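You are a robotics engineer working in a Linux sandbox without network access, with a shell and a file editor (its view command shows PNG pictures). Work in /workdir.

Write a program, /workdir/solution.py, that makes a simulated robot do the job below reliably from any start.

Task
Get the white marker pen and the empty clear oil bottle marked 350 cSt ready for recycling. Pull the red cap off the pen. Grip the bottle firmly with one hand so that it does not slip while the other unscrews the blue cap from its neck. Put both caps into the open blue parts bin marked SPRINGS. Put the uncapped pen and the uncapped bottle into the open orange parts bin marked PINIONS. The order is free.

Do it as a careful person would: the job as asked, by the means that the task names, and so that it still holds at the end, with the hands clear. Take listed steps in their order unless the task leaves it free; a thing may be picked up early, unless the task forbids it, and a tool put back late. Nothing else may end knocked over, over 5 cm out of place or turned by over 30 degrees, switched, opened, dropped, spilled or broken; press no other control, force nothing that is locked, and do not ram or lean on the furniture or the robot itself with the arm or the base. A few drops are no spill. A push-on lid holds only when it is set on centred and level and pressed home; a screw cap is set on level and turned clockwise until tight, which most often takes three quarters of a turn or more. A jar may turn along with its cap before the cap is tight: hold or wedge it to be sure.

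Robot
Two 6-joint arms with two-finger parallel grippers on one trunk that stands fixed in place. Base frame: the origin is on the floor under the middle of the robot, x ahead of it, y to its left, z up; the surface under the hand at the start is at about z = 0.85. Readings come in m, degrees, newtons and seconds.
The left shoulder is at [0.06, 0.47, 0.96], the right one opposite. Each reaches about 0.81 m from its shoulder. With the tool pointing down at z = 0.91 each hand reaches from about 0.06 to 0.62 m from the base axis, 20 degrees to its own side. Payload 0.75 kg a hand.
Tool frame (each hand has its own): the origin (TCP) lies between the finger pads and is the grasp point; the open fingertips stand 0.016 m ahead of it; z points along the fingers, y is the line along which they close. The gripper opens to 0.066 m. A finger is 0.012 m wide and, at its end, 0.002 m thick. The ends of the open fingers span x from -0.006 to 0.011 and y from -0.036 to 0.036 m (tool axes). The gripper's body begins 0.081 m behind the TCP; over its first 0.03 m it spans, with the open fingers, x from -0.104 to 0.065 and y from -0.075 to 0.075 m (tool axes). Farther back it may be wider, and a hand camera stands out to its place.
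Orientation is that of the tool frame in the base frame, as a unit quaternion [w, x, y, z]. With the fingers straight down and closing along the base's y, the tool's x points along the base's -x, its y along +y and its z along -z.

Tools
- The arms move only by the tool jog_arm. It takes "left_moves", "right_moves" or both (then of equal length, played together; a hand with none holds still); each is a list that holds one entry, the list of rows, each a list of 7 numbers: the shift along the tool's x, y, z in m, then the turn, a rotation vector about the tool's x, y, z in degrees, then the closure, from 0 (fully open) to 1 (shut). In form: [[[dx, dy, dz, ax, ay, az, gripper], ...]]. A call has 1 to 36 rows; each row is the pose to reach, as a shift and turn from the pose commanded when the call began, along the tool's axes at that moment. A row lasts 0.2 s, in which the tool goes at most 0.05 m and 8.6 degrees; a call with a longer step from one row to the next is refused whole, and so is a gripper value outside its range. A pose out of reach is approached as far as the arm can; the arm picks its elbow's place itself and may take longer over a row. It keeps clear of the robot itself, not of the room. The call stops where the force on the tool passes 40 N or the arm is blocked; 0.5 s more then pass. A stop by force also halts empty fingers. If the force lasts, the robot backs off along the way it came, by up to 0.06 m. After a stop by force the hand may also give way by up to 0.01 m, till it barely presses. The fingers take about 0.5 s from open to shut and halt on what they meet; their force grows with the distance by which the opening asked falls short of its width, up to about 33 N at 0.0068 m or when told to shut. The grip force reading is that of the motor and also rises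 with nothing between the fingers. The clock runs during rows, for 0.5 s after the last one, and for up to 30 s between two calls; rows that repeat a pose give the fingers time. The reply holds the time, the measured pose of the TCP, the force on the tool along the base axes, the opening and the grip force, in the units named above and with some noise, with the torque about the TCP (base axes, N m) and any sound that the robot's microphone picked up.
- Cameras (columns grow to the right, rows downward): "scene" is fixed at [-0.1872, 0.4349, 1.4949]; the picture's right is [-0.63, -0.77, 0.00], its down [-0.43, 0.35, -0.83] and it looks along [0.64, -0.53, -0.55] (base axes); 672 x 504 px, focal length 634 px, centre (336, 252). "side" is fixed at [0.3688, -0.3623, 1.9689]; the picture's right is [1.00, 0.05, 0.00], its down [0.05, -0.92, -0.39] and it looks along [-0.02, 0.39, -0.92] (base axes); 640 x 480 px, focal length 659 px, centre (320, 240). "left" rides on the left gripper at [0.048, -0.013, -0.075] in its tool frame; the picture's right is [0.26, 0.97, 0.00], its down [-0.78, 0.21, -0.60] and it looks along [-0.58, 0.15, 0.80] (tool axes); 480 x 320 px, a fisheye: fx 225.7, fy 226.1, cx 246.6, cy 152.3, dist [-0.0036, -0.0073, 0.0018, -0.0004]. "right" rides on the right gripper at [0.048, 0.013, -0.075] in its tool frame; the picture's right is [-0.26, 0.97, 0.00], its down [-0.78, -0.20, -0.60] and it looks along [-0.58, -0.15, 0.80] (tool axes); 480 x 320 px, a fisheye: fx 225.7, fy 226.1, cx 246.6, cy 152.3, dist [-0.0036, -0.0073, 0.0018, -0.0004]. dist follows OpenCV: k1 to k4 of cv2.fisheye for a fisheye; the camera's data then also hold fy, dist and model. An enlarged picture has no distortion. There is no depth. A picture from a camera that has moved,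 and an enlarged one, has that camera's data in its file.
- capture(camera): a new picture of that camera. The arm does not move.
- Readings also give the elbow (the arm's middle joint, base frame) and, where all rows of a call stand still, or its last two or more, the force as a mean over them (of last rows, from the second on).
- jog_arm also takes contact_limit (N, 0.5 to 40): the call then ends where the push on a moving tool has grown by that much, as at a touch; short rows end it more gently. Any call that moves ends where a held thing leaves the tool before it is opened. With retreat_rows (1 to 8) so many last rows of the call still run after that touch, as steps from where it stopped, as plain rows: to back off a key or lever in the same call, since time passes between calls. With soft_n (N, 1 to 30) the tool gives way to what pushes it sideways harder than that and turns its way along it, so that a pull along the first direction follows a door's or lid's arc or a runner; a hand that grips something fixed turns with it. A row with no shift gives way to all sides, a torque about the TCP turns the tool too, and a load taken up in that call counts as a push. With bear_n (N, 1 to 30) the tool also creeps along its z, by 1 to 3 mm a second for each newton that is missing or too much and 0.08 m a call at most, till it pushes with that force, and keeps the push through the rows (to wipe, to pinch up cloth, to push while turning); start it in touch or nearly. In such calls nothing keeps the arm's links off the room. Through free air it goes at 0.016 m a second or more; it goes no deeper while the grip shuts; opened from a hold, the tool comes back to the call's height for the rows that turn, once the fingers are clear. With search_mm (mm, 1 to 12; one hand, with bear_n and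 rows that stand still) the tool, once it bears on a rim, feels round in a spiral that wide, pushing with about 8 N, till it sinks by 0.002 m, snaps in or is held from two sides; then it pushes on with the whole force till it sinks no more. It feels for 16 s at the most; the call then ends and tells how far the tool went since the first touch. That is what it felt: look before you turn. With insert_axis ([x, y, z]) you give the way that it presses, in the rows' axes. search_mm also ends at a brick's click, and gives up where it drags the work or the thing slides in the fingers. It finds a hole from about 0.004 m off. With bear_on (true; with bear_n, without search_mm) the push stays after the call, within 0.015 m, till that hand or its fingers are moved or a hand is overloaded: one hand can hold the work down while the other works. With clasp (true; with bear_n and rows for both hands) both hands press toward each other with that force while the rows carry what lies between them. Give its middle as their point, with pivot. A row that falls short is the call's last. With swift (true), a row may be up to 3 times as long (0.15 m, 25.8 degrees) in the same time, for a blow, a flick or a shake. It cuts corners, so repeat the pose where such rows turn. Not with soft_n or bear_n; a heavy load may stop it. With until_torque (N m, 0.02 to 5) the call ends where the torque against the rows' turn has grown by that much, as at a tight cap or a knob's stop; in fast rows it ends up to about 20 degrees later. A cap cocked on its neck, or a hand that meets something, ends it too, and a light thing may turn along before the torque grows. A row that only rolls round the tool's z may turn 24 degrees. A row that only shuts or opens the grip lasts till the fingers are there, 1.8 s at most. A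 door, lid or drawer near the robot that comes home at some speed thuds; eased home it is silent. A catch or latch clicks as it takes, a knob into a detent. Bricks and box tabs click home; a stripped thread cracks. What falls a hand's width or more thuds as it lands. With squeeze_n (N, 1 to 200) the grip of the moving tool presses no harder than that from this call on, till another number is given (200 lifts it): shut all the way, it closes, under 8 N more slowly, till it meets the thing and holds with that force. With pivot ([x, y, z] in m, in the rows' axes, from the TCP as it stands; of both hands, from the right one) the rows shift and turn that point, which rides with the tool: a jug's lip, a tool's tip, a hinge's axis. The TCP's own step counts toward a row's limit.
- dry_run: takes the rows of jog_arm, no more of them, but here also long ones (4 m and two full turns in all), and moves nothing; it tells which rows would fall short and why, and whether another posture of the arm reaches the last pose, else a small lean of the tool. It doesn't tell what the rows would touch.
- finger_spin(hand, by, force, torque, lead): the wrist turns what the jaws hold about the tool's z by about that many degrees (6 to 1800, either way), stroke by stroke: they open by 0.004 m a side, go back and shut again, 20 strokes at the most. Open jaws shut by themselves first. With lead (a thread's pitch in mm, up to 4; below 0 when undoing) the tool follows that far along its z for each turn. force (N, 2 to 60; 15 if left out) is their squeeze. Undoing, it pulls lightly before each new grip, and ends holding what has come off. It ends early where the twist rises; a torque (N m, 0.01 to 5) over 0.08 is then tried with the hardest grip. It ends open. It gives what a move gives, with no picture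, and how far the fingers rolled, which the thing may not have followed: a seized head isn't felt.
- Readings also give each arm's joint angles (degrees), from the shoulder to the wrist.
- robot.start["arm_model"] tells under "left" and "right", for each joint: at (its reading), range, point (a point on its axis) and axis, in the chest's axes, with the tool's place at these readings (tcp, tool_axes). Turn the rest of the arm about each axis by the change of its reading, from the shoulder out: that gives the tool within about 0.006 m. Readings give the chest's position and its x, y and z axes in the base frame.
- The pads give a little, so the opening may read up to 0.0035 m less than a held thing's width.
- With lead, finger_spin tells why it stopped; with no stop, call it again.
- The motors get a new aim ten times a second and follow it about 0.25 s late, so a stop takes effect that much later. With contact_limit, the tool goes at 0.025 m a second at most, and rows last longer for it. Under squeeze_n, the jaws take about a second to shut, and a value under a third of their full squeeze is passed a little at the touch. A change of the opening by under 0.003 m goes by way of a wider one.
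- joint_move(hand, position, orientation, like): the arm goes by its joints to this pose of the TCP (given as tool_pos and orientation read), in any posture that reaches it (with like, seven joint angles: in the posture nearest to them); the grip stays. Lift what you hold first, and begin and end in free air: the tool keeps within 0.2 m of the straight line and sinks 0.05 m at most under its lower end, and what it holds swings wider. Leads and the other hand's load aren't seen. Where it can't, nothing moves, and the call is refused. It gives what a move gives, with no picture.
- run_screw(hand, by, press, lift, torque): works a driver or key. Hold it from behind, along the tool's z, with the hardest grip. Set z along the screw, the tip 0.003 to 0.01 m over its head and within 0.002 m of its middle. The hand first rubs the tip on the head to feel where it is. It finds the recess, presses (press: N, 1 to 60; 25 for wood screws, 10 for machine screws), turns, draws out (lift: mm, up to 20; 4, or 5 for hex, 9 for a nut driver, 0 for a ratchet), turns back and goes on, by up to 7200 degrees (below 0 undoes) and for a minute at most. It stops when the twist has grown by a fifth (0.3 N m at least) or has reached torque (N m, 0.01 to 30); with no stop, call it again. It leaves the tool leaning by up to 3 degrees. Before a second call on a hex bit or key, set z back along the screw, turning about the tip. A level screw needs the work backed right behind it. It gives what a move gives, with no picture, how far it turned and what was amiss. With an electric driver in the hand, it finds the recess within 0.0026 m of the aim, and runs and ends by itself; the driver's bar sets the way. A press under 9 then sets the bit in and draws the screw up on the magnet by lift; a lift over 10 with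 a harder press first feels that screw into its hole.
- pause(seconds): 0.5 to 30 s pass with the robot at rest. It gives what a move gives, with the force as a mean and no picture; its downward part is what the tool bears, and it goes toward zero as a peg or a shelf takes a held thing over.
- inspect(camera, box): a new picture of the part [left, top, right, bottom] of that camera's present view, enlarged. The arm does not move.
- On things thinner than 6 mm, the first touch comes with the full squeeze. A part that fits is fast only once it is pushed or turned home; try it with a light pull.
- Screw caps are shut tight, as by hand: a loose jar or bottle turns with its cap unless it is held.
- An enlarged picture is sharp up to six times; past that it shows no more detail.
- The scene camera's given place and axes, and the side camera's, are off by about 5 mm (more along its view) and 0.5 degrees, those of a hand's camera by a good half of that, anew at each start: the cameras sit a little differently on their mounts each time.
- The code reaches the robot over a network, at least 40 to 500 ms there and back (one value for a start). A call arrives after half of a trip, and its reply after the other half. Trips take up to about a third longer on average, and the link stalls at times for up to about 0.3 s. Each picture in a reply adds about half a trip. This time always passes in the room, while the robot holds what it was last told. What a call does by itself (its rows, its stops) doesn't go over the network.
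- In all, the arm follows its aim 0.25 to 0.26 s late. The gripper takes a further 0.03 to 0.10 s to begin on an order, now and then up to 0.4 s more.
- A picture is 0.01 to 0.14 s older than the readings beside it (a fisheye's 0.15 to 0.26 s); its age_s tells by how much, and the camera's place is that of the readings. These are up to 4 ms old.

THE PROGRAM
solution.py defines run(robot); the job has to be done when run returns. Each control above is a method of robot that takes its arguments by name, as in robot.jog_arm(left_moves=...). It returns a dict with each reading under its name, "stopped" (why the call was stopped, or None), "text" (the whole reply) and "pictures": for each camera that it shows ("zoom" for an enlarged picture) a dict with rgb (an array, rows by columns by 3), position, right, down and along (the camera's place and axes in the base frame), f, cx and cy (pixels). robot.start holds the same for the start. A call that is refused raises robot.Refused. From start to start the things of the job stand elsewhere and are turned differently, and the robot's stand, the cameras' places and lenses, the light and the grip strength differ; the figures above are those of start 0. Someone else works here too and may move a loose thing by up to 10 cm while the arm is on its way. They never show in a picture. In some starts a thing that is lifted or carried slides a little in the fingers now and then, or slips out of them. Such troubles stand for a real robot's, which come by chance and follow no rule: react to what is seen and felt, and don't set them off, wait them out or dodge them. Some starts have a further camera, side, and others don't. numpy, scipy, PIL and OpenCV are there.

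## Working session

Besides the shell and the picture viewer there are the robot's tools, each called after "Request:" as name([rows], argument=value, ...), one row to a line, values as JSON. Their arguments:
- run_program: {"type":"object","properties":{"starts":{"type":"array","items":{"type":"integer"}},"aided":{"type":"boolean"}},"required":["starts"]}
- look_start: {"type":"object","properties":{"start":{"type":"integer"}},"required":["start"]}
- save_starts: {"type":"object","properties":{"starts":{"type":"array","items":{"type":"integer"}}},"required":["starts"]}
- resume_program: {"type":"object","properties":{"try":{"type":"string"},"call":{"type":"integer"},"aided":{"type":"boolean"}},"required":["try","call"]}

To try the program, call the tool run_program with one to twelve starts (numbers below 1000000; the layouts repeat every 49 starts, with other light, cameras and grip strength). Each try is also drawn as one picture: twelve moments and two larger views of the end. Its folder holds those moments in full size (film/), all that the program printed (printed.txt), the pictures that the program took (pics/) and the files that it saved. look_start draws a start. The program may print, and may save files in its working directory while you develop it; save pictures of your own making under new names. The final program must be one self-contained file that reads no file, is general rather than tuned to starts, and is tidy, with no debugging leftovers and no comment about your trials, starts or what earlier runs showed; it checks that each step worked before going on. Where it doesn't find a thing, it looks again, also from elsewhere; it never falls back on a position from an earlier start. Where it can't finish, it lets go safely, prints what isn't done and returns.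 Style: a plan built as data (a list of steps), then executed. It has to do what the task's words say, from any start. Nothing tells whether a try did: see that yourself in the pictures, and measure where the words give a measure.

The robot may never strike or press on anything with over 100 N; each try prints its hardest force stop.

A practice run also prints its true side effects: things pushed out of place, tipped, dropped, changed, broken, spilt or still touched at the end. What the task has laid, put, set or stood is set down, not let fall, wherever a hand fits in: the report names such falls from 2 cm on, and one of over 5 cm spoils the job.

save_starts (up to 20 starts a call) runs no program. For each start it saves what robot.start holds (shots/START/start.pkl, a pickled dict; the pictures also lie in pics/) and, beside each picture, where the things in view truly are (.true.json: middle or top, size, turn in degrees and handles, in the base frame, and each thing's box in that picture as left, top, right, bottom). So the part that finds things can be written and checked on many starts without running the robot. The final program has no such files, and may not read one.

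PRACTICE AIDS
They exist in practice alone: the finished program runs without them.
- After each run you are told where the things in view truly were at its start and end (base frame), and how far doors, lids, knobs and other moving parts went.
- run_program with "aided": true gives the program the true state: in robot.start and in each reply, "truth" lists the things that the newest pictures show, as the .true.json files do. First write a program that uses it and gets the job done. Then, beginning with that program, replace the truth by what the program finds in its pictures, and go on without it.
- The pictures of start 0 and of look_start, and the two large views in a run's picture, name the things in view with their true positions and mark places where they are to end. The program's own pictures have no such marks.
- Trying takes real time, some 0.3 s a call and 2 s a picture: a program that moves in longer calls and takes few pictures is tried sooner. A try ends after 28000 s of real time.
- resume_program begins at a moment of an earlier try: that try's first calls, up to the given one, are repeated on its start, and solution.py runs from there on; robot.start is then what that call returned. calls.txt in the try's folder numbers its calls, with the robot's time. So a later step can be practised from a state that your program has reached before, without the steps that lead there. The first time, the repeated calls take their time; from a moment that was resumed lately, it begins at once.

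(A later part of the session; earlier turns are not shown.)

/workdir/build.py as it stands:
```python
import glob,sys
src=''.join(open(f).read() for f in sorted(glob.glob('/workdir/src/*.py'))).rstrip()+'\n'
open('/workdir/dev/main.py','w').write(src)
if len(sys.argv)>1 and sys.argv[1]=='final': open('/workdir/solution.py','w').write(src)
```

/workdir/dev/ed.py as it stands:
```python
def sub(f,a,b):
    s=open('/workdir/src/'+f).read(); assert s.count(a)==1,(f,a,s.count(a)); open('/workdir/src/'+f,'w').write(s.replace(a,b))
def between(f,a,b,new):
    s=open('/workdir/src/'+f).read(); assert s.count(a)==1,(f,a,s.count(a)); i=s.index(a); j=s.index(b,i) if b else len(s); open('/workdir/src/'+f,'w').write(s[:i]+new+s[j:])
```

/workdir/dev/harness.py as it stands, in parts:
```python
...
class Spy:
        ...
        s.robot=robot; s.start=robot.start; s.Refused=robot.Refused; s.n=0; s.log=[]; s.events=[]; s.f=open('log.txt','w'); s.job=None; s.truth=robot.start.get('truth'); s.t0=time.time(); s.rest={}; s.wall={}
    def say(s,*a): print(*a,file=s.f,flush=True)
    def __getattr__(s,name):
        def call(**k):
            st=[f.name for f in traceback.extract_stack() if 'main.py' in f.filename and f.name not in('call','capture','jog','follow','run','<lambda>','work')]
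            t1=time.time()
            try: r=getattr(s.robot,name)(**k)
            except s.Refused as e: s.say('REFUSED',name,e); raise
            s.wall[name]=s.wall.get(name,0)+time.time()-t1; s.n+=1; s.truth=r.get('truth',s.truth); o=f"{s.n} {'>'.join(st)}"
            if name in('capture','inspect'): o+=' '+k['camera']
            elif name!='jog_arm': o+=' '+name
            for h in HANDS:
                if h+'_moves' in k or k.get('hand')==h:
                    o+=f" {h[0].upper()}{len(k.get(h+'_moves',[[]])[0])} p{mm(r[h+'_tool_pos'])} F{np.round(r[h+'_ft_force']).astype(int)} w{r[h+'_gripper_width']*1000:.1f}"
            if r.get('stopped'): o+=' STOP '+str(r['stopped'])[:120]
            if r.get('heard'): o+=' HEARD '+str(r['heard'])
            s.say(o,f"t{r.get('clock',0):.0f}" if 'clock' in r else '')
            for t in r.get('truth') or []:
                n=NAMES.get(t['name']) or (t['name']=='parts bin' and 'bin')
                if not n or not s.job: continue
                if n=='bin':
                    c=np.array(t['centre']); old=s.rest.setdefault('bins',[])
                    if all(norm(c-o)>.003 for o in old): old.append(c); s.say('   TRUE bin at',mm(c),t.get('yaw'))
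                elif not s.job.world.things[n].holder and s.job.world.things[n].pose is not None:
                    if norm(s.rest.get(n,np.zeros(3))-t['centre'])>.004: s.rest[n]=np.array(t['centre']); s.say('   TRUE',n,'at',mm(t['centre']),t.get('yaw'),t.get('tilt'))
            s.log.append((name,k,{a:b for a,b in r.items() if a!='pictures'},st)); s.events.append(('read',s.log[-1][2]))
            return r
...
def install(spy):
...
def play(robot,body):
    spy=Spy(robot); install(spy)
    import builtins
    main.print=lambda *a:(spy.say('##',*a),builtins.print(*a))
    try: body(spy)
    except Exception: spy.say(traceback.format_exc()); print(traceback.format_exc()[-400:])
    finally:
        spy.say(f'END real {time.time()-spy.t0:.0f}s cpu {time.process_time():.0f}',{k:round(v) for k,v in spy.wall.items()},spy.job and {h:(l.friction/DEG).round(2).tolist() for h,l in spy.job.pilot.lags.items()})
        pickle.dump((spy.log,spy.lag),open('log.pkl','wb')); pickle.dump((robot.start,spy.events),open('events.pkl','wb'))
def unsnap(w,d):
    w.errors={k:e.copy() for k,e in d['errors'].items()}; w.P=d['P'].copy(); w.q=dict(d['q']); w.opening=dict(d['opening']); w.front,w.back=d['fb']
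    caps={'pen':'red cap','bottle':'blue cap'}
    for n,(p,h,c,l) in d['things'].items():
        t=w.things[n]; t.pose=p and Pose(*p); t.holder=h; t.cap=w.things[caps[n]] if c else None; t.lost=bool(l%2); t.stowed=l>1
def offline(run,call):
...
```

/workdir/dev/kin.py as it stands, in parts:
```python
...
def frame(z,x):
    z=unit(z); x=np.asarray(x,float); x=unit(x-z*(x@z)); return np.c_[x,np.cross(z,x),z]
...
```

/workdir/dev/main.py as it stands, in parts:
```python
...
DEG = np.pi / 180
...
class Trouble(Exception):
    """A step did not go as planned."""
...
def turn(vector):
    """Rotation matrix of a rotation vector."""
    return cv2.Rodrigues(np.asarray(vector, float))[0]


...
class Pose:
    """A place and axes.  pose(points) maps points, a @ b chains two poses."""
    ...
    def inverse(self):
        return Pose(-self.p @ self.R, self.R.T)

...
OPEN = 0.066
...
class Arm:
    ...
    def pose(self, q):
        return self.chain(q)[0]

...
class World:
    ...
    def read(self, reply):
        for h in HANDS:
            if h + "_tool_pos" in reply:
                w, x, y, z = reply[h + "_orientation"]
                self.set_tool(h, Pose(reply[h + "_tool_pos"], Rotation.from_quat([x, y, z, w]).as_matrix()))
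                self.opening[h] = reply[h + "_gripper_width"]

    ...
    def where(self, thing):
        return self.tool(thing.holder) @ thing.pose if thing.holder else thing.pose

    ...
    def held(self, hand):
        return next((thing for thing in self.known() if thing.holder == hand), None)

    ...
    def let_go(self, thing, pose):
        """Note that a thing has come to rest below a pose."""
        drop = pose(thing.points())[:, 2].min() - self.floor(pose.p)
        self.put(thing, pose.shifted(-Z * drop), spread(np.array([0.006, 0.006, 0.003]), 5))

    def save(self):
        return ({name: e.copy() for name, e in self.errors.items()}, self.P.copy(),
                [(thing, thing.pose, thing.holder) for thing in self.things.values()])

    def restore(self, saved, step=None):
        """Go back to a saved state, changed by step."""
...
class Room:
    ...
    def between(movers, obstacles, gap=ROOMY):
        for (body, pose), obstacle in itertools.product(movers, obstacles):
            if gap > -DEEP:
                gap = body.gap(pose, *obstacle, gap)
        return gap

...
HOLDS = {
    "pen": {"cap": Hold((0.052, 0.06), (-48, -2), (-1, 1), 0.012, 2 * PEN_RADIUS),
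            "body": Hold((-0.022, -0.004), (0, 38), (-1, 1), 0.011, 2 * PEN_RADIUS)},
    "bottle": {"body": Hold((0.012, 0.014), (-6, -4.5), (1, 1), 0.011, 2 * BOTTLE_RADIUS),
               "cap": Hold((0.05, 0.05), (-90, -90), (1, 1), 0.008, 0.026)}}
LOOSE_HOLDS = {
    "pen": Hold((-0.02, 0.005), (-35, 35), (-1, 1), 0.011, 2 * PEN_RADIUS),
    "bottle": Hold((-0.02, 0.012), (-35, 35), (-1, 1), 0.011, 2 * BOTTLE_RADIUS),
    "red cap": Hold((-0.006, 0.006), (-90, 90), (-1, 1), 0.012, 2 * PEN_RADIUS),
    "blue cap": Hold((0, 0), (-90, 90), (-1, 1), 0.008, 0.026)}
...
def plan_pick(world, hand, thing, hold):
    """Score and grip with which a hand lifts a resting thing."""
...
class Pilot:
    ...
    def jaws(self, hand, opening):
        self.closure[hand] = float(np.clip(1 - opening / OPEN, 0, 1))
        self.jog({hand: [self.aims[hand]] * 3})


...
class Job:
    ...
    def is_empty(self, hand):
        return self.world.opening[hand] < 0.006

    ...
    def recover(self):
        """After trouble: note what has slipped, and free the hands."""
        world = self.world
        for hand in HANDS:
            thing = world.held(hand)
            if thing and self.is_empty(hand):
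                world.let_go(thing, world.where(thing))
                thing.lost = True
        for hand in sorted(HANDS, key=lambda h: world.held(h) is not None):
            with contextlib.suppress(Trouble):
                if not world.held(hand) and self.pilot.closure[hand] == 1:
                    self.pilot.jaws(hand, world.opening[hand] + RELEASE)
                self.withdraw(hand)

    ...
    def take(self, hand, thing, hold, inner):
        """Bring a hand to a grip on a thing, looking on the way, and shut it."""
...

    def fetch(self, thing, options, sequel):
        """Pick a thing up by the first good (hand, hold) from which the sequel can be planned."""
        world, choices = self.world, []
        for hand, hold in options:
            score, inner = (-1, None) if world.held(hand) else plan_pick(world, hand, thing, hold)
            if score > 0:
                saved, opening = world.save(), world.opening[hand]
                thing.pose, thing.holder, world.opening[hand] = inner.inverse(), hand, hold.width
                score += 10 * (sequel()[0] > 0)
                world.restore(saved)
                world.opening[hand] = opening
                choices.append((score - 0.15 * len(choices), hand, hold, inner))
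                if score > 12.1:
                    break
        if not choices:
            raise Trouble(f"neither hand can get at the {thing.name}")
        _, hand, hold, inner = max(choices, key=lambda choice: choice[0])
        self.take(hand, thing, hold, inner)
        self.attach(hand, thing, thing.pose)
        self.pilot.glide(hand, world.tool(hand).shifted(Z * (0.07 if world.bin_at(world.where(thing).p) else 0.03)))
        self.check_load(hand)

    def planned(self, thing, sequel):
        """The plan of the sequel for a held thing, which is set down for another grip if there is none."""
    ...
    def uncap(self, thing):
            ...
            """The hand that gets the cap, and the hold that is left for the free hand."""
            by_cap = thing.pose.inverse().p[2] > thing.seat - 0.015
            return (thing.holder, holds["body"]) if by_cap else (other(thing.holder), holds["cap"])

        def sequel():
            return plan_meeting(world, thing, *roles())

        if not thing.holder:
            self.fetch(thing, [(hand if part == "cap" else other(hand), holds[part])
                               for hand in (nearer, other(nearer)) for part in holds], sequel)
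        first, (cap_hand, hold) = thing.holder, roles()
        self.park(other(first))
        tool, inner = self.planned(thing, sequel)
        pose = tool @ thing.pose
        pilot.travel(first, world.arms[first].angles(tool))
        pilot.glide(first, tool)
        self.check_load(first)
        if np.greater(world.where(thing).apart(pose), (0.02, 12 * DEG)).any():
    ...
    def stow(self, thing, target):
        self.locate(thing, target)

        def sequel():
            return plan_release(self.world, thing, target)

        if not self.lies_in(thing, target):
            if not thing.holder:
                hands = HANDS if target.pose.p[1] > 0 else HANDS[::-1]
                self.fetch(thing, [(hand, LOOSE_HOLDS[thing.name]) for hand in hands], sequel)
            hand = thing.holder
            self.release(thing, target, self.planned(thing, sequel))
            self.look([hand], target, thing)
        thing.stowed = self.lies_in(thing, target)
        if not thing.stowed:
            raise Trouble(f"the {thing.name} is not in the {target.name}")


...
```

View /workdir/runs/020_start220/film.png

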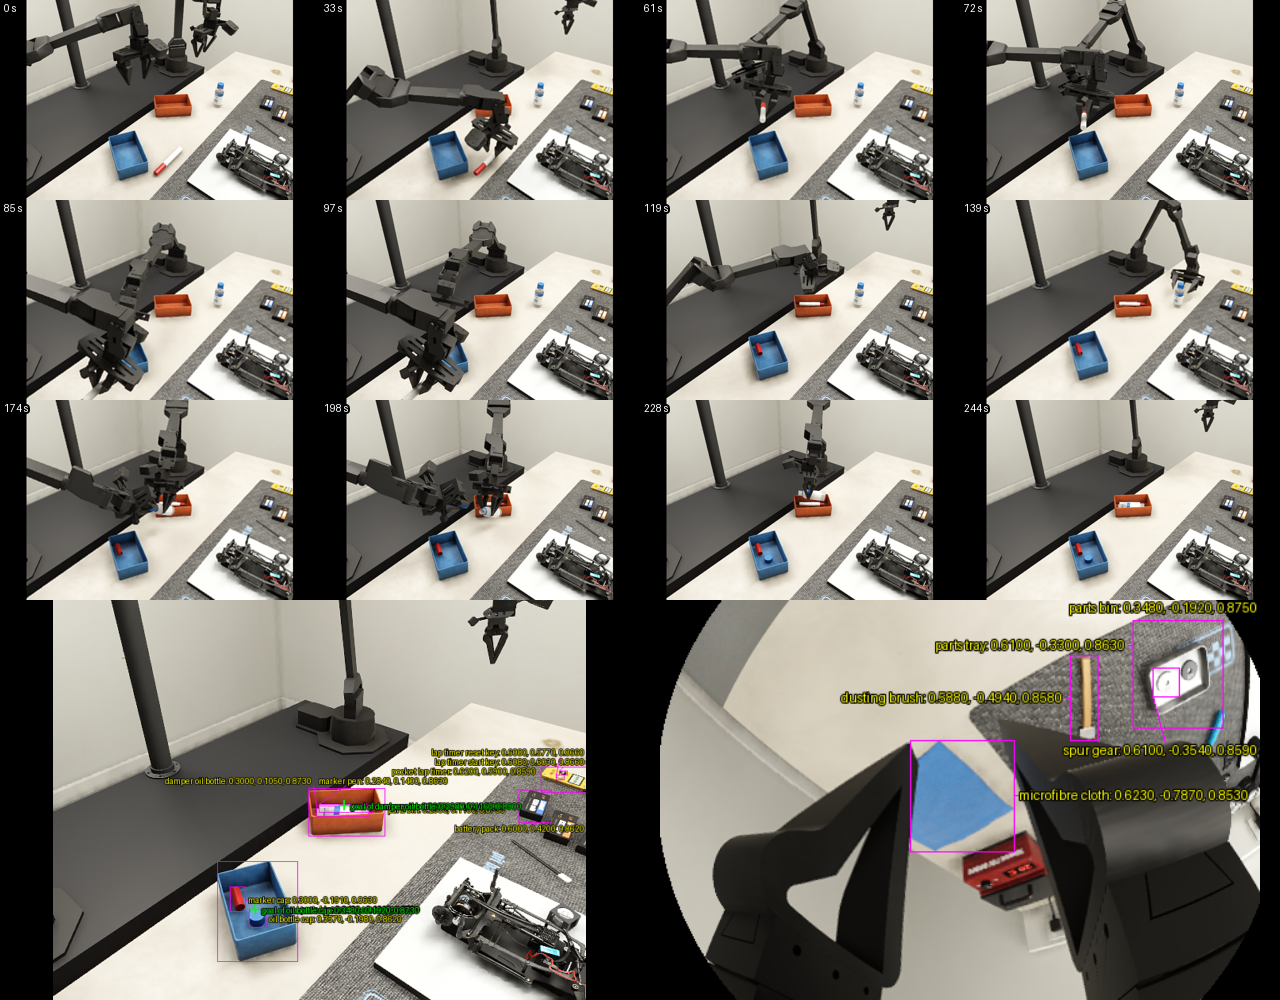

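```bash
cd /workdir/dev && python3 - <<'E'
from ed import *
between('g_job.py','    def fetch(','        self.take(hand, thing, hold, inner)\n        self.attach','''    def fetch(self, thing, options, sequel):
        """Pick a thing up by the best (hand, hold, handicap) from which the sequel can be planned."""
        world, choices = self.world, []
        for hand, hold, handicap in options:
            score, inner = (-1, None) if world.held(hand) else plan_pick(world, hand, thing, hold)
            if score > 0:
                saved, opening = world.save(), world.opening[hand]
                thing.pose, thing.holder, world.opening[hand] = inner.inverse(), hand, hold.width
                score += 10 * (sequel()[0] > 0) - handicap
                world.restore(saved)
                world.opening[hand] = opening
                choices.append((score, hand, hold, inner))
                if score > 12.1:
                    break
        if not choices:
            raise Trouble(f"neither hand can get at the {thing.name}")
        _, hand, hold, inner = max(choices, key=lambda choice: choice[0])
''')
sub('g_job.py','''            self.fetch(thing, [(hand if part == "cap" else other(hand), holds[part])
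                               for hand in (nearer, other(nearer)) for part in holds], sequel)''','''            self.fetch(thing, [(hand if part == "cap" else other(hand), holds[part], (hand != nearer) + 0.2 * k)
                               for hand in (nearer, other(nearer)) for k, part in enumerate(holds)], sequel)''')
sub('g_job.py','[(hand, LOOSE_HOLDS[thing.name]) for hand in hands]','[(hand, LOOSE_HOLDS[thing.name], 0.5 * k) for k, hand in enumerate(hands)]')
sub('g_job.py','''            thing = world.held(hand)
            if thing and self.is_empty(hand):
                world.let_go(thing, world.where(thing))
                thing.lost = True
''','''            if thing := world.held(hand):
                with contextlib.suppress(Trouble):
                    self.pilot.jaws(hand, 0)
                if self.is_empty(hand):
                    world.let_go(thing, world.where(thing))
                    thing.lost = True
''')
s=open('harness.py').read()
s=s.replace("            t1=time.time()\n","            t1=time.time(); k,after=s.inject(name,k,st)\n").replace("            s.wall[name]=","            r=after(r); s.wall[name]=")
s=s.replace("    def say(s,*a)","""    faults=()
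    def inject(s,name,k,st):
        \"\"\"Practice faults: kind:thing:where (a function in the stack)[:nth]\"\"\"
        same=lambda r:r
        if name!='jog_arm' or not s.job: return k,same
        w=s.job.world; path='>'.join(st)
        for f in s.faults:
            kind,n,where,*rest=f; t=w.things.get(n)
            if not t or where not in path or s.step_thing() not in (n,*([] if kind!='move' else [{'blue bin':'red cap','orange bin':'pen'}.get(n)])): continue
            if kind in('drop','slide') and not(t.holder and t.holder+'_moves' in k): continue
            if rest and int(rest[0])>0: f[3]=int(rest[0])-1; continue
            s.faults.remove(f); s.say('## INJECT',f); rng=np.random.default_rng()
            if kind=='drop':
                h=t.holder+'_moves'; rows=k[h][0]; k={h:[rows[:len(rows)//2+1]]}
                def after(r):
                    r=s.robot.jog_arm(**{h:[[[0]*6+[max(0,1-(w.opening[t.holder]+.008)/OPEN)]]*3+[[0]*6+[1]]]}); r['stopped']='the held thing left the tool'; return r
                return k,after
            if kind=='slide': t.pose=Pose(R=turn(Y*rng.choice([-1,1])*rng.uniform(8,20)*DEG))@t.pose@Pose(Z*rng.choice([-1,1])*rng.uniform(.004,.012 if t.seat else .005))
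            return k,same
        return k,same
    def step_thing(s):
        import inspect
        for f in inspect.stack(0):
            if f.function in('uncap','stow') and 'main.py' in f.filename: return f.frame.f_locals['thing'].name
    def say(s,*a)""",1)
s=s.replace("    spy=Spy(robot); install(spy)\n","""    spy=Spy(robot); install(spy)
    import glob
    for f in sorted(glob.glob('/workdir/dev/queue/*.txt')):
        try: os.rename(f,f+'.taken')
        except OSError: continue
        spec=open(f+'.taken').read().strip(); os.remove(f+'.taken'); spy.say('## SCENARIO',spec); spy.faults=[x.split(':') for x in spec.split(',')]
        if 'noside' in spec: spy.start=dict(robot.start,pictures={c:p for c,p in robot.start['pictures'].items() if c!='side'})
        for x in list(spy.faults):
            if len(x)<3: spy.faults.remove(x)
            if x[0]=='bycap': HOLDS['bottle']=dict(reversed(HOLDS['bottle'].items()))
            if x[0]=='bybody': HOLDS['pen']=dict(reversed(HOLDS['pen'].items()))
        break
""").replace("pickle.dump((robot.start,spy.events)","pickle.dump((spy.start,spy.events)")
open('harness.py','w').write(s)
E
cd .. && python3 build.py && mkdir -p dev/queue && cat > dev/q.sh <<'E'
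#!/bin/bash
rm -f /workdir/dev/queue/*; i=10; for s in "$@"; do echo "$s" > /workdir/dev/queue/$i.txt; i=$((i+1)); done
E
chmod +x dev/q.sh; dev/q.sh "noside,drop:pen:fetch>glide,drop:bottle:fetch>glide" "drop:pen:uncap>travel,drop:bottle:uncap>travel" "noside,drop:red cap:release>travel,drop:blue cap:release>travel" "drop:pen:release>travel,drop:bottle:release>travel" "noside,bycap,slide:pen:uncap>travel,slide:red cap:release>travel,slide:pen:release>travel,slide:bottle:release>travel" "noside,slide:bottle:uncap>travel,slide:blue cap:release>travel,bybody"; cd dev; python3 -c "import harness"
```

```text
(no output)
```

Request:
run_program(starts=[13,15,17,18,19,21], aided=true)

```text
start 13: the program ran to its end; ended at 218 s after 122 calls; force stops 0; side effects: none; picture: runs/021_start13/film.png
truly, at the start (base frame, m): marker pen middle [0.46, -0.109, 0.858], turned 0.0 degrees; marker cap middle [0.46, -0.162, 0.859], turned 0.0 degrees; parts bin middle [0.299, -0.181, 0.875], turned -150.0 degrees; parts bin middle [0.434, 0.128, 0.877], turned -57.0 degrees; damper oil bottle middle [0.392, 0.264, 0.905], turned 153.0 degrees; oil bottle cap middle [0.392, 0.264, 0.955], turned 153.0 degrees; wheel hub middle [0.599, -0.046, 0.904], turned to 0.0 degrees (shut 0.0, open 360.0); rear axle middle [0.599, -0.008, 0.904], turned to 0.0 degrees (shut 0.0, open 360.0); pinion gear middle [0.621, -0.033, 0.907], turned to -0.0 degrees (shut 0.0, open 360.0); battery pack middle [0.6, 0.42, 0.862], turned -83.0 degrees; cleaning swab middle [0.665, 0.252, 0.855], turned -22.0 degrees; battery pack middle [0.668, 0.375, 0.862], turned -86.0 degrees; plus battery plug middle [0.672, 0.035, 0.913], turned -69.0 degrees
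truly, at the end (base frame, m): marker pen middle [0.452, 0.104, 0.864], turned 122.0 degrees; marker cap middle [0.302, -0.195, 0.863], turned 142.0 degrees; parts bin middle [0.3, -0.182, 0.875], turned -150.0 degrees; parts bin middle [0.434, 0.128, 0.877], turned -57.0 degrees; damper oil bottle middle [0.442, 0.137, 0.874], turned -64.0 degrees; oil bottle cap middle [0.286, -0.163, 0.862], turned 105.0 degrees; lap timer reset key middle [0.608, 0.577, 0.866], slid to -0.0 (shut 0.0, open 0.001); lap timer start key middle [0.608, 0.603, 0.866], slid to -0.0 (shut 0.0, open 0.001); dusting brush middle [0.588, -0.494, 0.858], turned -20.0 degrees; pocket lap timer middle [0.62, 0.59, 0.859], turned -90.0 degrees; battery pack middle [0.6, 0.42, 0.862], turned -83.0 degrees; transmitter steering wheel middle [0.767, 0.53, 1.005], turned to 0.0 degrees (shut 0.0, open 35.0); microfibre cloth middle [0.623, -0.787, 0.853], its own corners [[0.513, -0.694, 0.853], [0.528, -0.891, 0.853], [0.725, -0.876, 0.856], [0.711, -0.68, 0.853]], 100% lying open; spur gear middle [0.61, -0.354, 0.859], turned -90.0 degrees; parts tray middle [0.61, -0.33, 0.863], turned -90.0 degrees; battery pack middle [0.668, 0.375, 0.862], turned -86.0 degrees
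truly, parts that move: wheel hub turns from 0 (shut) to 360 (open) degrees: 0 at the start, 0 to 0 on the way, 0 at the end; rear axle turns from 0 (shut) to 360 (open) degrees: 0 at the start, 0 to 0 on the way, 0 at the end; pinion gear turns from 0 (shut) to 360 (open) degrees: -0 at the start, -0 to -0 on the way, -0 at the end; lap timer reset key slides from 0 (shut) to 1 (open) mm: -0 at the start, -0 to -0 on the way, -0 at the end; lap timer start key slides from 0 (shut) to 1 (open) mm: -0 at the start, -0 to -0 on the way, -0 at the end; transmitter steering wheel turns from 0 (shut) to 35 (open) degrees: 0 at the start, 0 to 0 on the way, 0 at the end
Done: both caps are in the blue bin, the pen and the bottle in the orange bin.
The pen was laid in its bin, but the last pictures do not show it.

start 15: the program ran to its end; ended at 584 s after 407 calls; force stops 0; side effects: marker on the floor; picture: runs/021_start15/film.png
truly, at the start (base frame, m): marker pen middle [0.46, -0.159, 0.858], turned 0.0 degrees; marker cap middle [0.46, -0.212, 0.859], turned 0.0 degrees; parts bin middle [0.324, -0.189, 0.875], turned -161.0 degrees; parts bin middle [0.351, -0.009, 0.875], turned -89.0 degrees; damper oil bottle middle [0.416, 0.124, 0.905], turned -170.0 degrees; oil bottle cap middle [0.416, 0.124, 0.955], turned -170.0 degrees; wheel hub middle [0.599, -0.096, 0.904], turned to 0.0 degrees (shut 0.0, open 360.0); rear axle middle [0.599, -0.058, 0.904], turned to 0.0 degrees (shut 0.0, open 360.0); pinion gear middle [0.621, -0.083, 0.907], turned to -0.0 degrees (shut 0.0, open 360.0)
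truly, at the end (base frame, m): marker pen middle [-0.394, 1.056, 0.009], turned -140.0 degrees; marker cap middle [0.324, -0.211, 0.863], turned 136.0 degrees; parts bin middle [0.324, -0.189, 0.875], turned -161.0 degrees; parts bin middle [0.351, -0.012, 0.875], turned -88.0 degrees; damper oil bottle middle [0.358, -0.013, 0.872], turned 102.0 degrees; oil bottle cap middle [0.302, -0.163, 0.862], turned 153.0 degrees; dusting brush middle [0.588, -0.544, 0.858], turned -20.0 degrees; lap timer start key middle [0.608, 0.553, 0.866], slid to -0.0 (shut 0.0, open 0.001); lap timer reset key middle [0.608, 0.527, 0.866], slid to -0.0 (shut 0.0, open 0.001); pocket lap timer middle [0.62, 0.54, 0.859], turned -90.0 degrees; spur gear middle [0.61, -0.404, 0.859], turned -90.0 degrees; parts tray middle [0.61, -0.38, 0.863], turned -90.0 degrees; battery pack middle [0.6, 0.37, 0.862], turned -83.0 degrees; sponge middle [0.7, -0.65, 0.869]; spur gear middle [0.61, -0.354, 0.859], turned -90.0 degrees; transmitter steering wheel middle [0.767, 0.48, 1.005], turned to 0.0 degrees (shut 0.0, open 35.0)
truly, parts that move: wheel hub turns from 0 (shut) to 360 (open) degrees: 0 at the start, 0 to 0 on the way, 0 at the end; rear axle turns from 0 (shut) to 360 (open) degrees: 0 at the start, 0 to 0 on the way, 0 at the end; pinion gear turns from 0 (shut) to 360 (open) degrees: -0 at the start, -0 to -0 on the way, -0 at the end; lap timer start key slides from 0 (shut) to 1 (open) mm: -0 at the start, -0 to -0 on the way, -0 at the end; lap timer reset key slides from 0 (shut) to 1 (open) mm: -0 at the start, -0 to -0 on the way, -0 at the end; transmitter steering wheel turns from 0 (shut) to 35 (open) degrees: 0 at the start, 0 to 0 on the way, 0 at the end; kitchen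 scale tare button slides from 0 (shut) to 2 (open) mm: -0 at the start, -0 to -0 on the way, -0 at the end
stow pen: a move was stopped: the held thing left the tool
stow pen: the pen is nowhere to be seen
stow pen: the pen is nowhere to be seen
stow pen: the pen is nowhere to be seen
stow pen: the pen is nowhere to be seen
stow pen: the pen is nowhere to be seen
stow bottle: a move was stopped: the held thing left the tool
Not done: stow pen in the orange bin

start 17: the program ran to its end; ended at 272 s after 167 calls; force stops 0; side effects: none; picture: runs/021_start17/film.png
truly, at the start (base frame, m): marker pen middle [0.51, -0.059, 0.858], turned 0.0 degrees; marker cap middle [0.51, -0.112, 0.859], turned 0.0 degrees; parts bin middle [0.345, -0.1, 0.875], turned -125.0 degrees; parts bin middle [0.452, 0.126, 0.875], turned -91.0 degrees; damper oil bottle middle [0.477, 0.311, 0.905], turned -164.0 degrees; oil bottle cap middle [0.477, 0.311, 0.955], turned -164.0 degrees; rear axle middle [0.649, 0.042, 0.904], turned to 0.0 degrees (shut 0.0, open 360.0); wheel hub middle [0.649, 0.004, 0.904], turned to 0.0 degrees (shut 0.0, open 360.0); pinion gear middle [0.671, 0.017, 0.907], turned to -0.0 degrees (shut 0.0, open 360.0); battery pack middle [0.65, 0.47, 0.862], turned -83.0 degrees
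truly, at the end (base frame, m): marker pen middle [0.444, 0.092, 0.862], turned -95.0 degrees; marker cap middle [0.358, -0.101, 0.863], turned -59.0 degrees; parts bin middle [0.345, -0.1, 0.875], turned -125.0 degrees; parts bin middle [0.452, 0.126, 0.875], turned -92.0 degrees; damper oil bottle middle [0.458, 0.132, 0.873], turned -105.0 degrees; oil bottle cap middle [0.326, -0.07, 0.862], turned 135.0 degrees; lap timer reset key middle [0.658, 0.627, 0.866], slid to -0.0 (shut 0.0, open 0.001); lap timer start key middle [0.658, 0.653, 0.866], slid to -0.0 (shut 0.0, open 0.001); dusting brush middle [0.638, -0.444, 0.858], turned -20.0 degrees; battery pack middle [0.65, 0.47, 0.862], turned -83.0 degrees; pocket lap timer middle [0.67, 0.64, 0.859], turned -90.0 degrees; microfibre cloth middle [0.673, -0.737, 0.853], its own corners [[0.563, -0.644, 0.853], [0.578, -0.84, 0.853], [0.776, -0.826, 0.856], [0.761, -0.63, 0.853]], 100% lying open
truly, parts that move: rear axle turns from 0 (shut) to 360 (open) degrees: 0 at the start, 0 to 0 on the way, 0 at the end; wheel hub turns from 0 (shut) to 360 (open) degrees: 0 at the start, 0 to 0 on the way, 0 at the end; pinion gear turns from 0 (shut) to 360 (open) degrees: -0 at the start, -0 to -0 on the way, -0 at the end; lap timer reset key slides from 0 (shut) to 1 (open) mm: -0 at the start, -0 to -0 on the way, -0 at the end; lap timer start key slides from 0 (shut) to 1 (open) mm: -0 at the start, -0 to -0 on the way, -0 at the end; tie rod turns from -15 (shut) to 15 (open) degrees: -0 at the start, -0 to -0 on the way, 0 at the end
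uncap pen: a move was stopped: the held thing left the tool
uncap bottle: a move was stopped: the held thing left the tool
uncap bottle: the bottle has slid in the fingers
uncap bottle: the bottle needs another grip
Done: both caps are in the blue bin, the pen and the bottle in the orange bin.
The pen was laid in its bin, but the last pictures do not show it.

start 18: the program ran to its end; ended at 644 s after 321 calls; force stops 0; side effects: none; picture: runs/021_start18/film.png
truly, at the start (base frame, m): marker pen middle [0.46, -0.009, 0.858], turned 0.0 degrees; marker cap middle [0.46, -0.062, 0.859], turned 0.0 degrees; parts bin middle [0.296, -0.095, 0.875], turned -95.0 degrees; parts bin middle [0.334, 0.077, 0.875], turned 97.0 degrees; damper oil bottle middle [0.482, 0.403, 0.905], turned 58.0 degrees; oil bottle cap middle [0.482, 0.403, 0.955], turned 58.0 degrees; dusting brush middle [0.588, -0.394, 0.858], turned -20.0 degrees
truly, at the end (base frame, m): marker pen middle [0.331, 0.098, 0.862], turned 108.0 degrees; marker cap middle [0.248, -0.117, 0.863], turned 64.0 degrees; parts bin middle [0.296, -0.095, 0.875], turned -95.0 degrees; parts bin middle [0.334, 0.077, 0.875], turned 97.0 degrees; damper oil bottle middle [0.343, 0.075, 0.873], turned 110.0 degrees; oil bottle cap middle [0.282, -0.111, 0.862], turned -126.0 degrees; battery pack middle [0.6, 0.52, 0.862], turned -83.0 degrees; lap timer reset key middle [0.608, 0.677, 0.866], slid to -0.0 (shut 0.0, open 0.001); microfibre cloth middle [0.623, -0.687, 0.853], its own corners [[0.513, -0.594, 0.853], [0.528, -0.79, 0.853], [0.726, -0.776, 0.856], [0.711, -0.58, 0.853]], 100% lying open; lap timer start key middle [0.608, 0.703, 0.866], slid to -0.0 (shut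 0.0, open 0.001); pocket lap timer middle [0.62, 0.69, 0.859], turned -90.0 degrees; dusting brush middle [0.588, -0.394, 0.858], turned -20.0 degrees; sponge middle [0.7, -0.5, 0.869]; battery pack middle [0.668, 0.475, 0.862], turned -86.0 degrees; transmitter steering wheel middle [0.767, 0.63, 1.005], turned to 0.0 degrees (shut 0.0, open 35.0); transmitter power switch middle [0.805, 0.588, 1.043], slid to 0.0 (shut 0.0, open 0.01)
truly, parts that move: lap timer reset key slides from 0 (shut) to 1 (open) mm: -0 at the start, -0 to -0 on the way, -0 at the end; lap timer start key slides from 0 (shut) to 1 (open) mm: -0 at the start, -0 to -0 on the way, -0 at the end; transmitter steering wheel turns from 0 (shut) to 35 (open) degrees: 0 at the start, 0 to 0 on the way, 0 at the end; transmitter power switch slides from 0 (shut) to 10 (open) mm: 0 at the start, 0 to 0 on the way, 0 at the end; kitchen scale tare button slides from 0 (shut) to 2 (open) mm: -0 at the start, -0 to -0 on the way, -0 at the end; wheel hub turns from 0 (shut) to 360 (open) degrees: 0 at the start, 0 to 0 on the way, 0 at the end; pinion gear turns from 0 (shut) to 360 (open) degrees: -0 at the start, -0 to -0 on the way, -0 at the end; rear axle turns from 0 (shut) to 360 (open) degrees: 0 at the start, 0 to 0 on the way, 0 at the end
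stow red cap: a move was stopped: the held thing left the tool
stow blue cap: a move was stopped: the held thing left the tool
stow blue cap: the blue cap is nowhere to be seen
stow blue cap: the blue cap is nowhere to be seen
stow blue cap: the blue cap is nowhere to be seen
stow blue cap: the blue cap is nowhere to be seen
stow blue cap: the blue cap is nowhere to be seen
Not done: stow blue cap in the blue bin
The pen was laid in its bin, but the last pictures do not show it.

start 19: the program ran to its end; ended at 285 s after 168 calls; force stops 0; side effects: none; picture: runs/021_start19/film.png
truly, at the start (base frame, m): marker pen middle [0.46, -0.109, 0.858], turned 0.0 degrees; marker cap middle [0.46, -0.162, 0.859], turned 0.0 degrees; parts bin middle [0.367, -0.176, 0.875], turned 178.0 degrees; parts bin middle [0.302, 0.06, 0.875], turned 58.0 degrees; damper oil bottle middle [0.414, 0.262, 0.905], turned -73.0 degrees; oil bottle cap middle [0.414, 0.262, 0.955], turned -73.0 degrees; wheel hub middle [0.599, -0.046, 0.904], turned to 0.0 degrees (shut 0.0, open 360.0); rear axle middle [0.599, -0.008, 0.904], turned to 0.0 degrees (shut 0.0, open 360.0); pinion gear middle [0.621, -0.033, 0.907], turned to -0.0 degrees (shut 0.0, open 360.0); plus battery plug middle [0.672, 0.035, 0.913], turned -69.0 degrees
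truly, at the end (base frame, m): marker pen middle [0.295, 0.034, 0.863], turned 53.0 degrees; marker cap middle [0.367, -0.167, 0.863], turned 91.0 degrees; parts bin middle [0.367, -0.175, 0.875], turned 178.0 degrees; parts bin middle [0.301, 0.053, 0.875], turned 55.0 degrees; damper oil bottle middle [0.31, 0.06, 0.873], turned -126.0 degrees; oil bottle cap middle [0.367, -0.206, 0.862], turned -138.0 degrees; lap timer reset key middle [0.608, 0.577, 0.866], slid to -0.0 (shut 0.0, open 0.001); dusting brush middle [0.588, -0.494, 0.858], turned -20.0 degrees; pocket lap timer middle [0.62, 0.59, 0.859], turned -90.0 degrees; battery pack middle [0.6, 0.42, 0.862], turned -83.0 degrees; kitchen scale tare button middle [0.654, 0.735, 0.869], slid to -0.0 (shut 0.0, open 0.002); microfibre cloth middle [0.623, -0.787, 0.853], its own corners [[0.513, -0.694, 0.853], [0.528, -0.891, 0.853], [0.725, -0.876, 0.856], [0.711, -0.68, 0.853]], 100% lying open; spur gear middle [0.61, -0.354, 0.859], turned -90.0 degrees; parts tray middle [0.61, -0.33, 0.863], turned -90.0 degrees; battery pack middle [0.668, 0.375, 0.862], turned -86.0 degrees; spur gear middle [0.61, -0.304, 0.859], turned -90.0 degrees
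truly, parts that move: wheel hub turns from 0 (shut) to 360 (open) degrees: 0 at the start, 0 to 0 on the way, 0 at the end; rear axle turns from 0 (shut) to 360 (open) degrees: 0 at the start, 0 to 0 on the way, 0 at the end; pinion gear turns from 0 (shut) to 360 (open) degrees: -0 at the start, -0 to -0 on the way, -0 at the end; lap timer reset key slides from 0 (shut) to 1 (open) mm: -0 at the start, -0 to -0 on the way, -0 at the end; lap timer start key slides from 0 (shut) to 1 (open) mm: -0 at the start, -0 to -0 on the way, -0 at the end; kitchen scale tare button slides from 0 (shut) to 2 (open) mm: -0 at the start, -0 to -0 on the way, -0 at the end; transmitter steering wheel turns from 0 (shut) to 35 (open) degrees: 0 at the start, 0 to 0 on the way, 0 at the end
uncap pen: a move was stopped: the held thing left the tool
uncap bottle: a move was stopped: the held thing left the tool
Done: both caps are in the blue bin, the pen and the bottle in the orange bin.
The pen was laid in its bin, but the last pictures do not show it.

start 21: the program ran to its end; ended at 254 s after 123 calls; force stops 0; side effects: none; picture: runs/021_start21/film.png
truly, at the start (base frame, m): marker pen middle [0.46, -0.109, 0.858], turned 0.0 degrees; marker cap middle [0.46, -0.162, 0.859], turned 0.0 degrees; parts bin middle [0.304, -0.107, 0.875], turned -147.0 degrees; parts bin middle [0.361, 0.188, 0.875], turned 164.0 degrees; damper oil bottle middle [0.479, 0.246, 0.905], turned 90.0 degrees; oil bottle cap middle [0.479, 0.246, 0.955], turned 90.0 degrees; wheel hub middle [0.599, -0.046, 0.904], turned to 0.0 degrees (shut 0.0, open 360.0); rear axle middle [0.599, -0.008, 0.904], turned to 0.0 degrees (shut 0.0, open 360.0); pinion gear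 middle [0.621, -0.033, 0.907], turned to -0.0 degrees (shut 0.0, open 360.0)
truly, at the end (base frame, m): marker pen middle [0.386, 0.185, 0.862], turned 150.0 degrees; marker cap middle [0.304, -0.096, 0.863], turned -57.0 degrees; parts bin middle [0.304, -0.107, 0.875], turned -147.0 degrees; parts bin middle [0.361, 0.188, 0.875], turned 164.0 degrees; damper oil bottle middle [0.362, 0.192, 0.872], turned -29.0 degrees; oil bottle cap middle [0.341, -0.111, 0.862], turned 15.0 degrees; lap timer reset key middle [0.608, 0.577, 0.866], slid to -0.0 (shut 0.0, open 0.001); lap timer start key middle [0.608, 0.603, 0.866], slid to -0.0 (shut 0.0, open 0.001); dusting brush middle [0.588, -0.494, 0.858], turned -20.0 degrees; pocket lap timer middle [0.62, 0.59, 0.859], turned -90.0 degrees; battery pack middle [0.6, 0.42, 0.862], turned -83.0 degrees; kitchen scale tare button middle [0.654, 0.735, 0.869], slid to -0.0 (shut 0.0, open 0.002); microfibre cloth middle [0.623, -0.787, 0.853], its own corners [[0.513, -0.694, 0.853], [0.528, -0.891, 0.853], [0.725, -0.876, 0.856], [0.711, -0.68, 0.853]], 100% lying open; spur gear middle [0.61, -0.354, 0.859], turned -90.0 degrees; parts tray middle [0.61, -0.33, 0.863], turned -90.0 degrees; spur gear middle [0.61, -0.304, 0.859], turned -90.0 degrees
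truly, parts that move: wheel hub turns from 0 (shut) to 360 (open) degrees: 0 at the start, 0 to 0 on the way, 0 at the end; rear axle turns from 0 (shut) to 360 (open) degrees: 0 at the start, 0 to 0 on the way, 0 at the end; pinion gear turns from 0 (shut) to 360 (open) degrees: -0 at the start, -0 to -0 on the way, -0 at the end; tie rod turns from -15 (shut) to 15 (open) degrees: 0 at the start, 0 to 0 on the way, 0 at the end; lap timer reset key slides from 0 (shut) to 1 (open) mm: -0 at the start, -0 to -0 on the way, -0 at the end; lap timer start key slides from 0 (shut) to 1 (open) mm: -0 at the start, -0 to -0 on the way, -0 at the end; kitchen scale tare button slides from 0 (shut) to 2 (open) mm: -0 at the start, -0 to -0 on the way, -0 at the end
Done: both caps are in the blue bin, the pen and the bottle in the orange bin.
The pen was laid in its bin, but the last pictures do not show it.
The blue cap was laid in its bin, but the last pictures do not show it.
```

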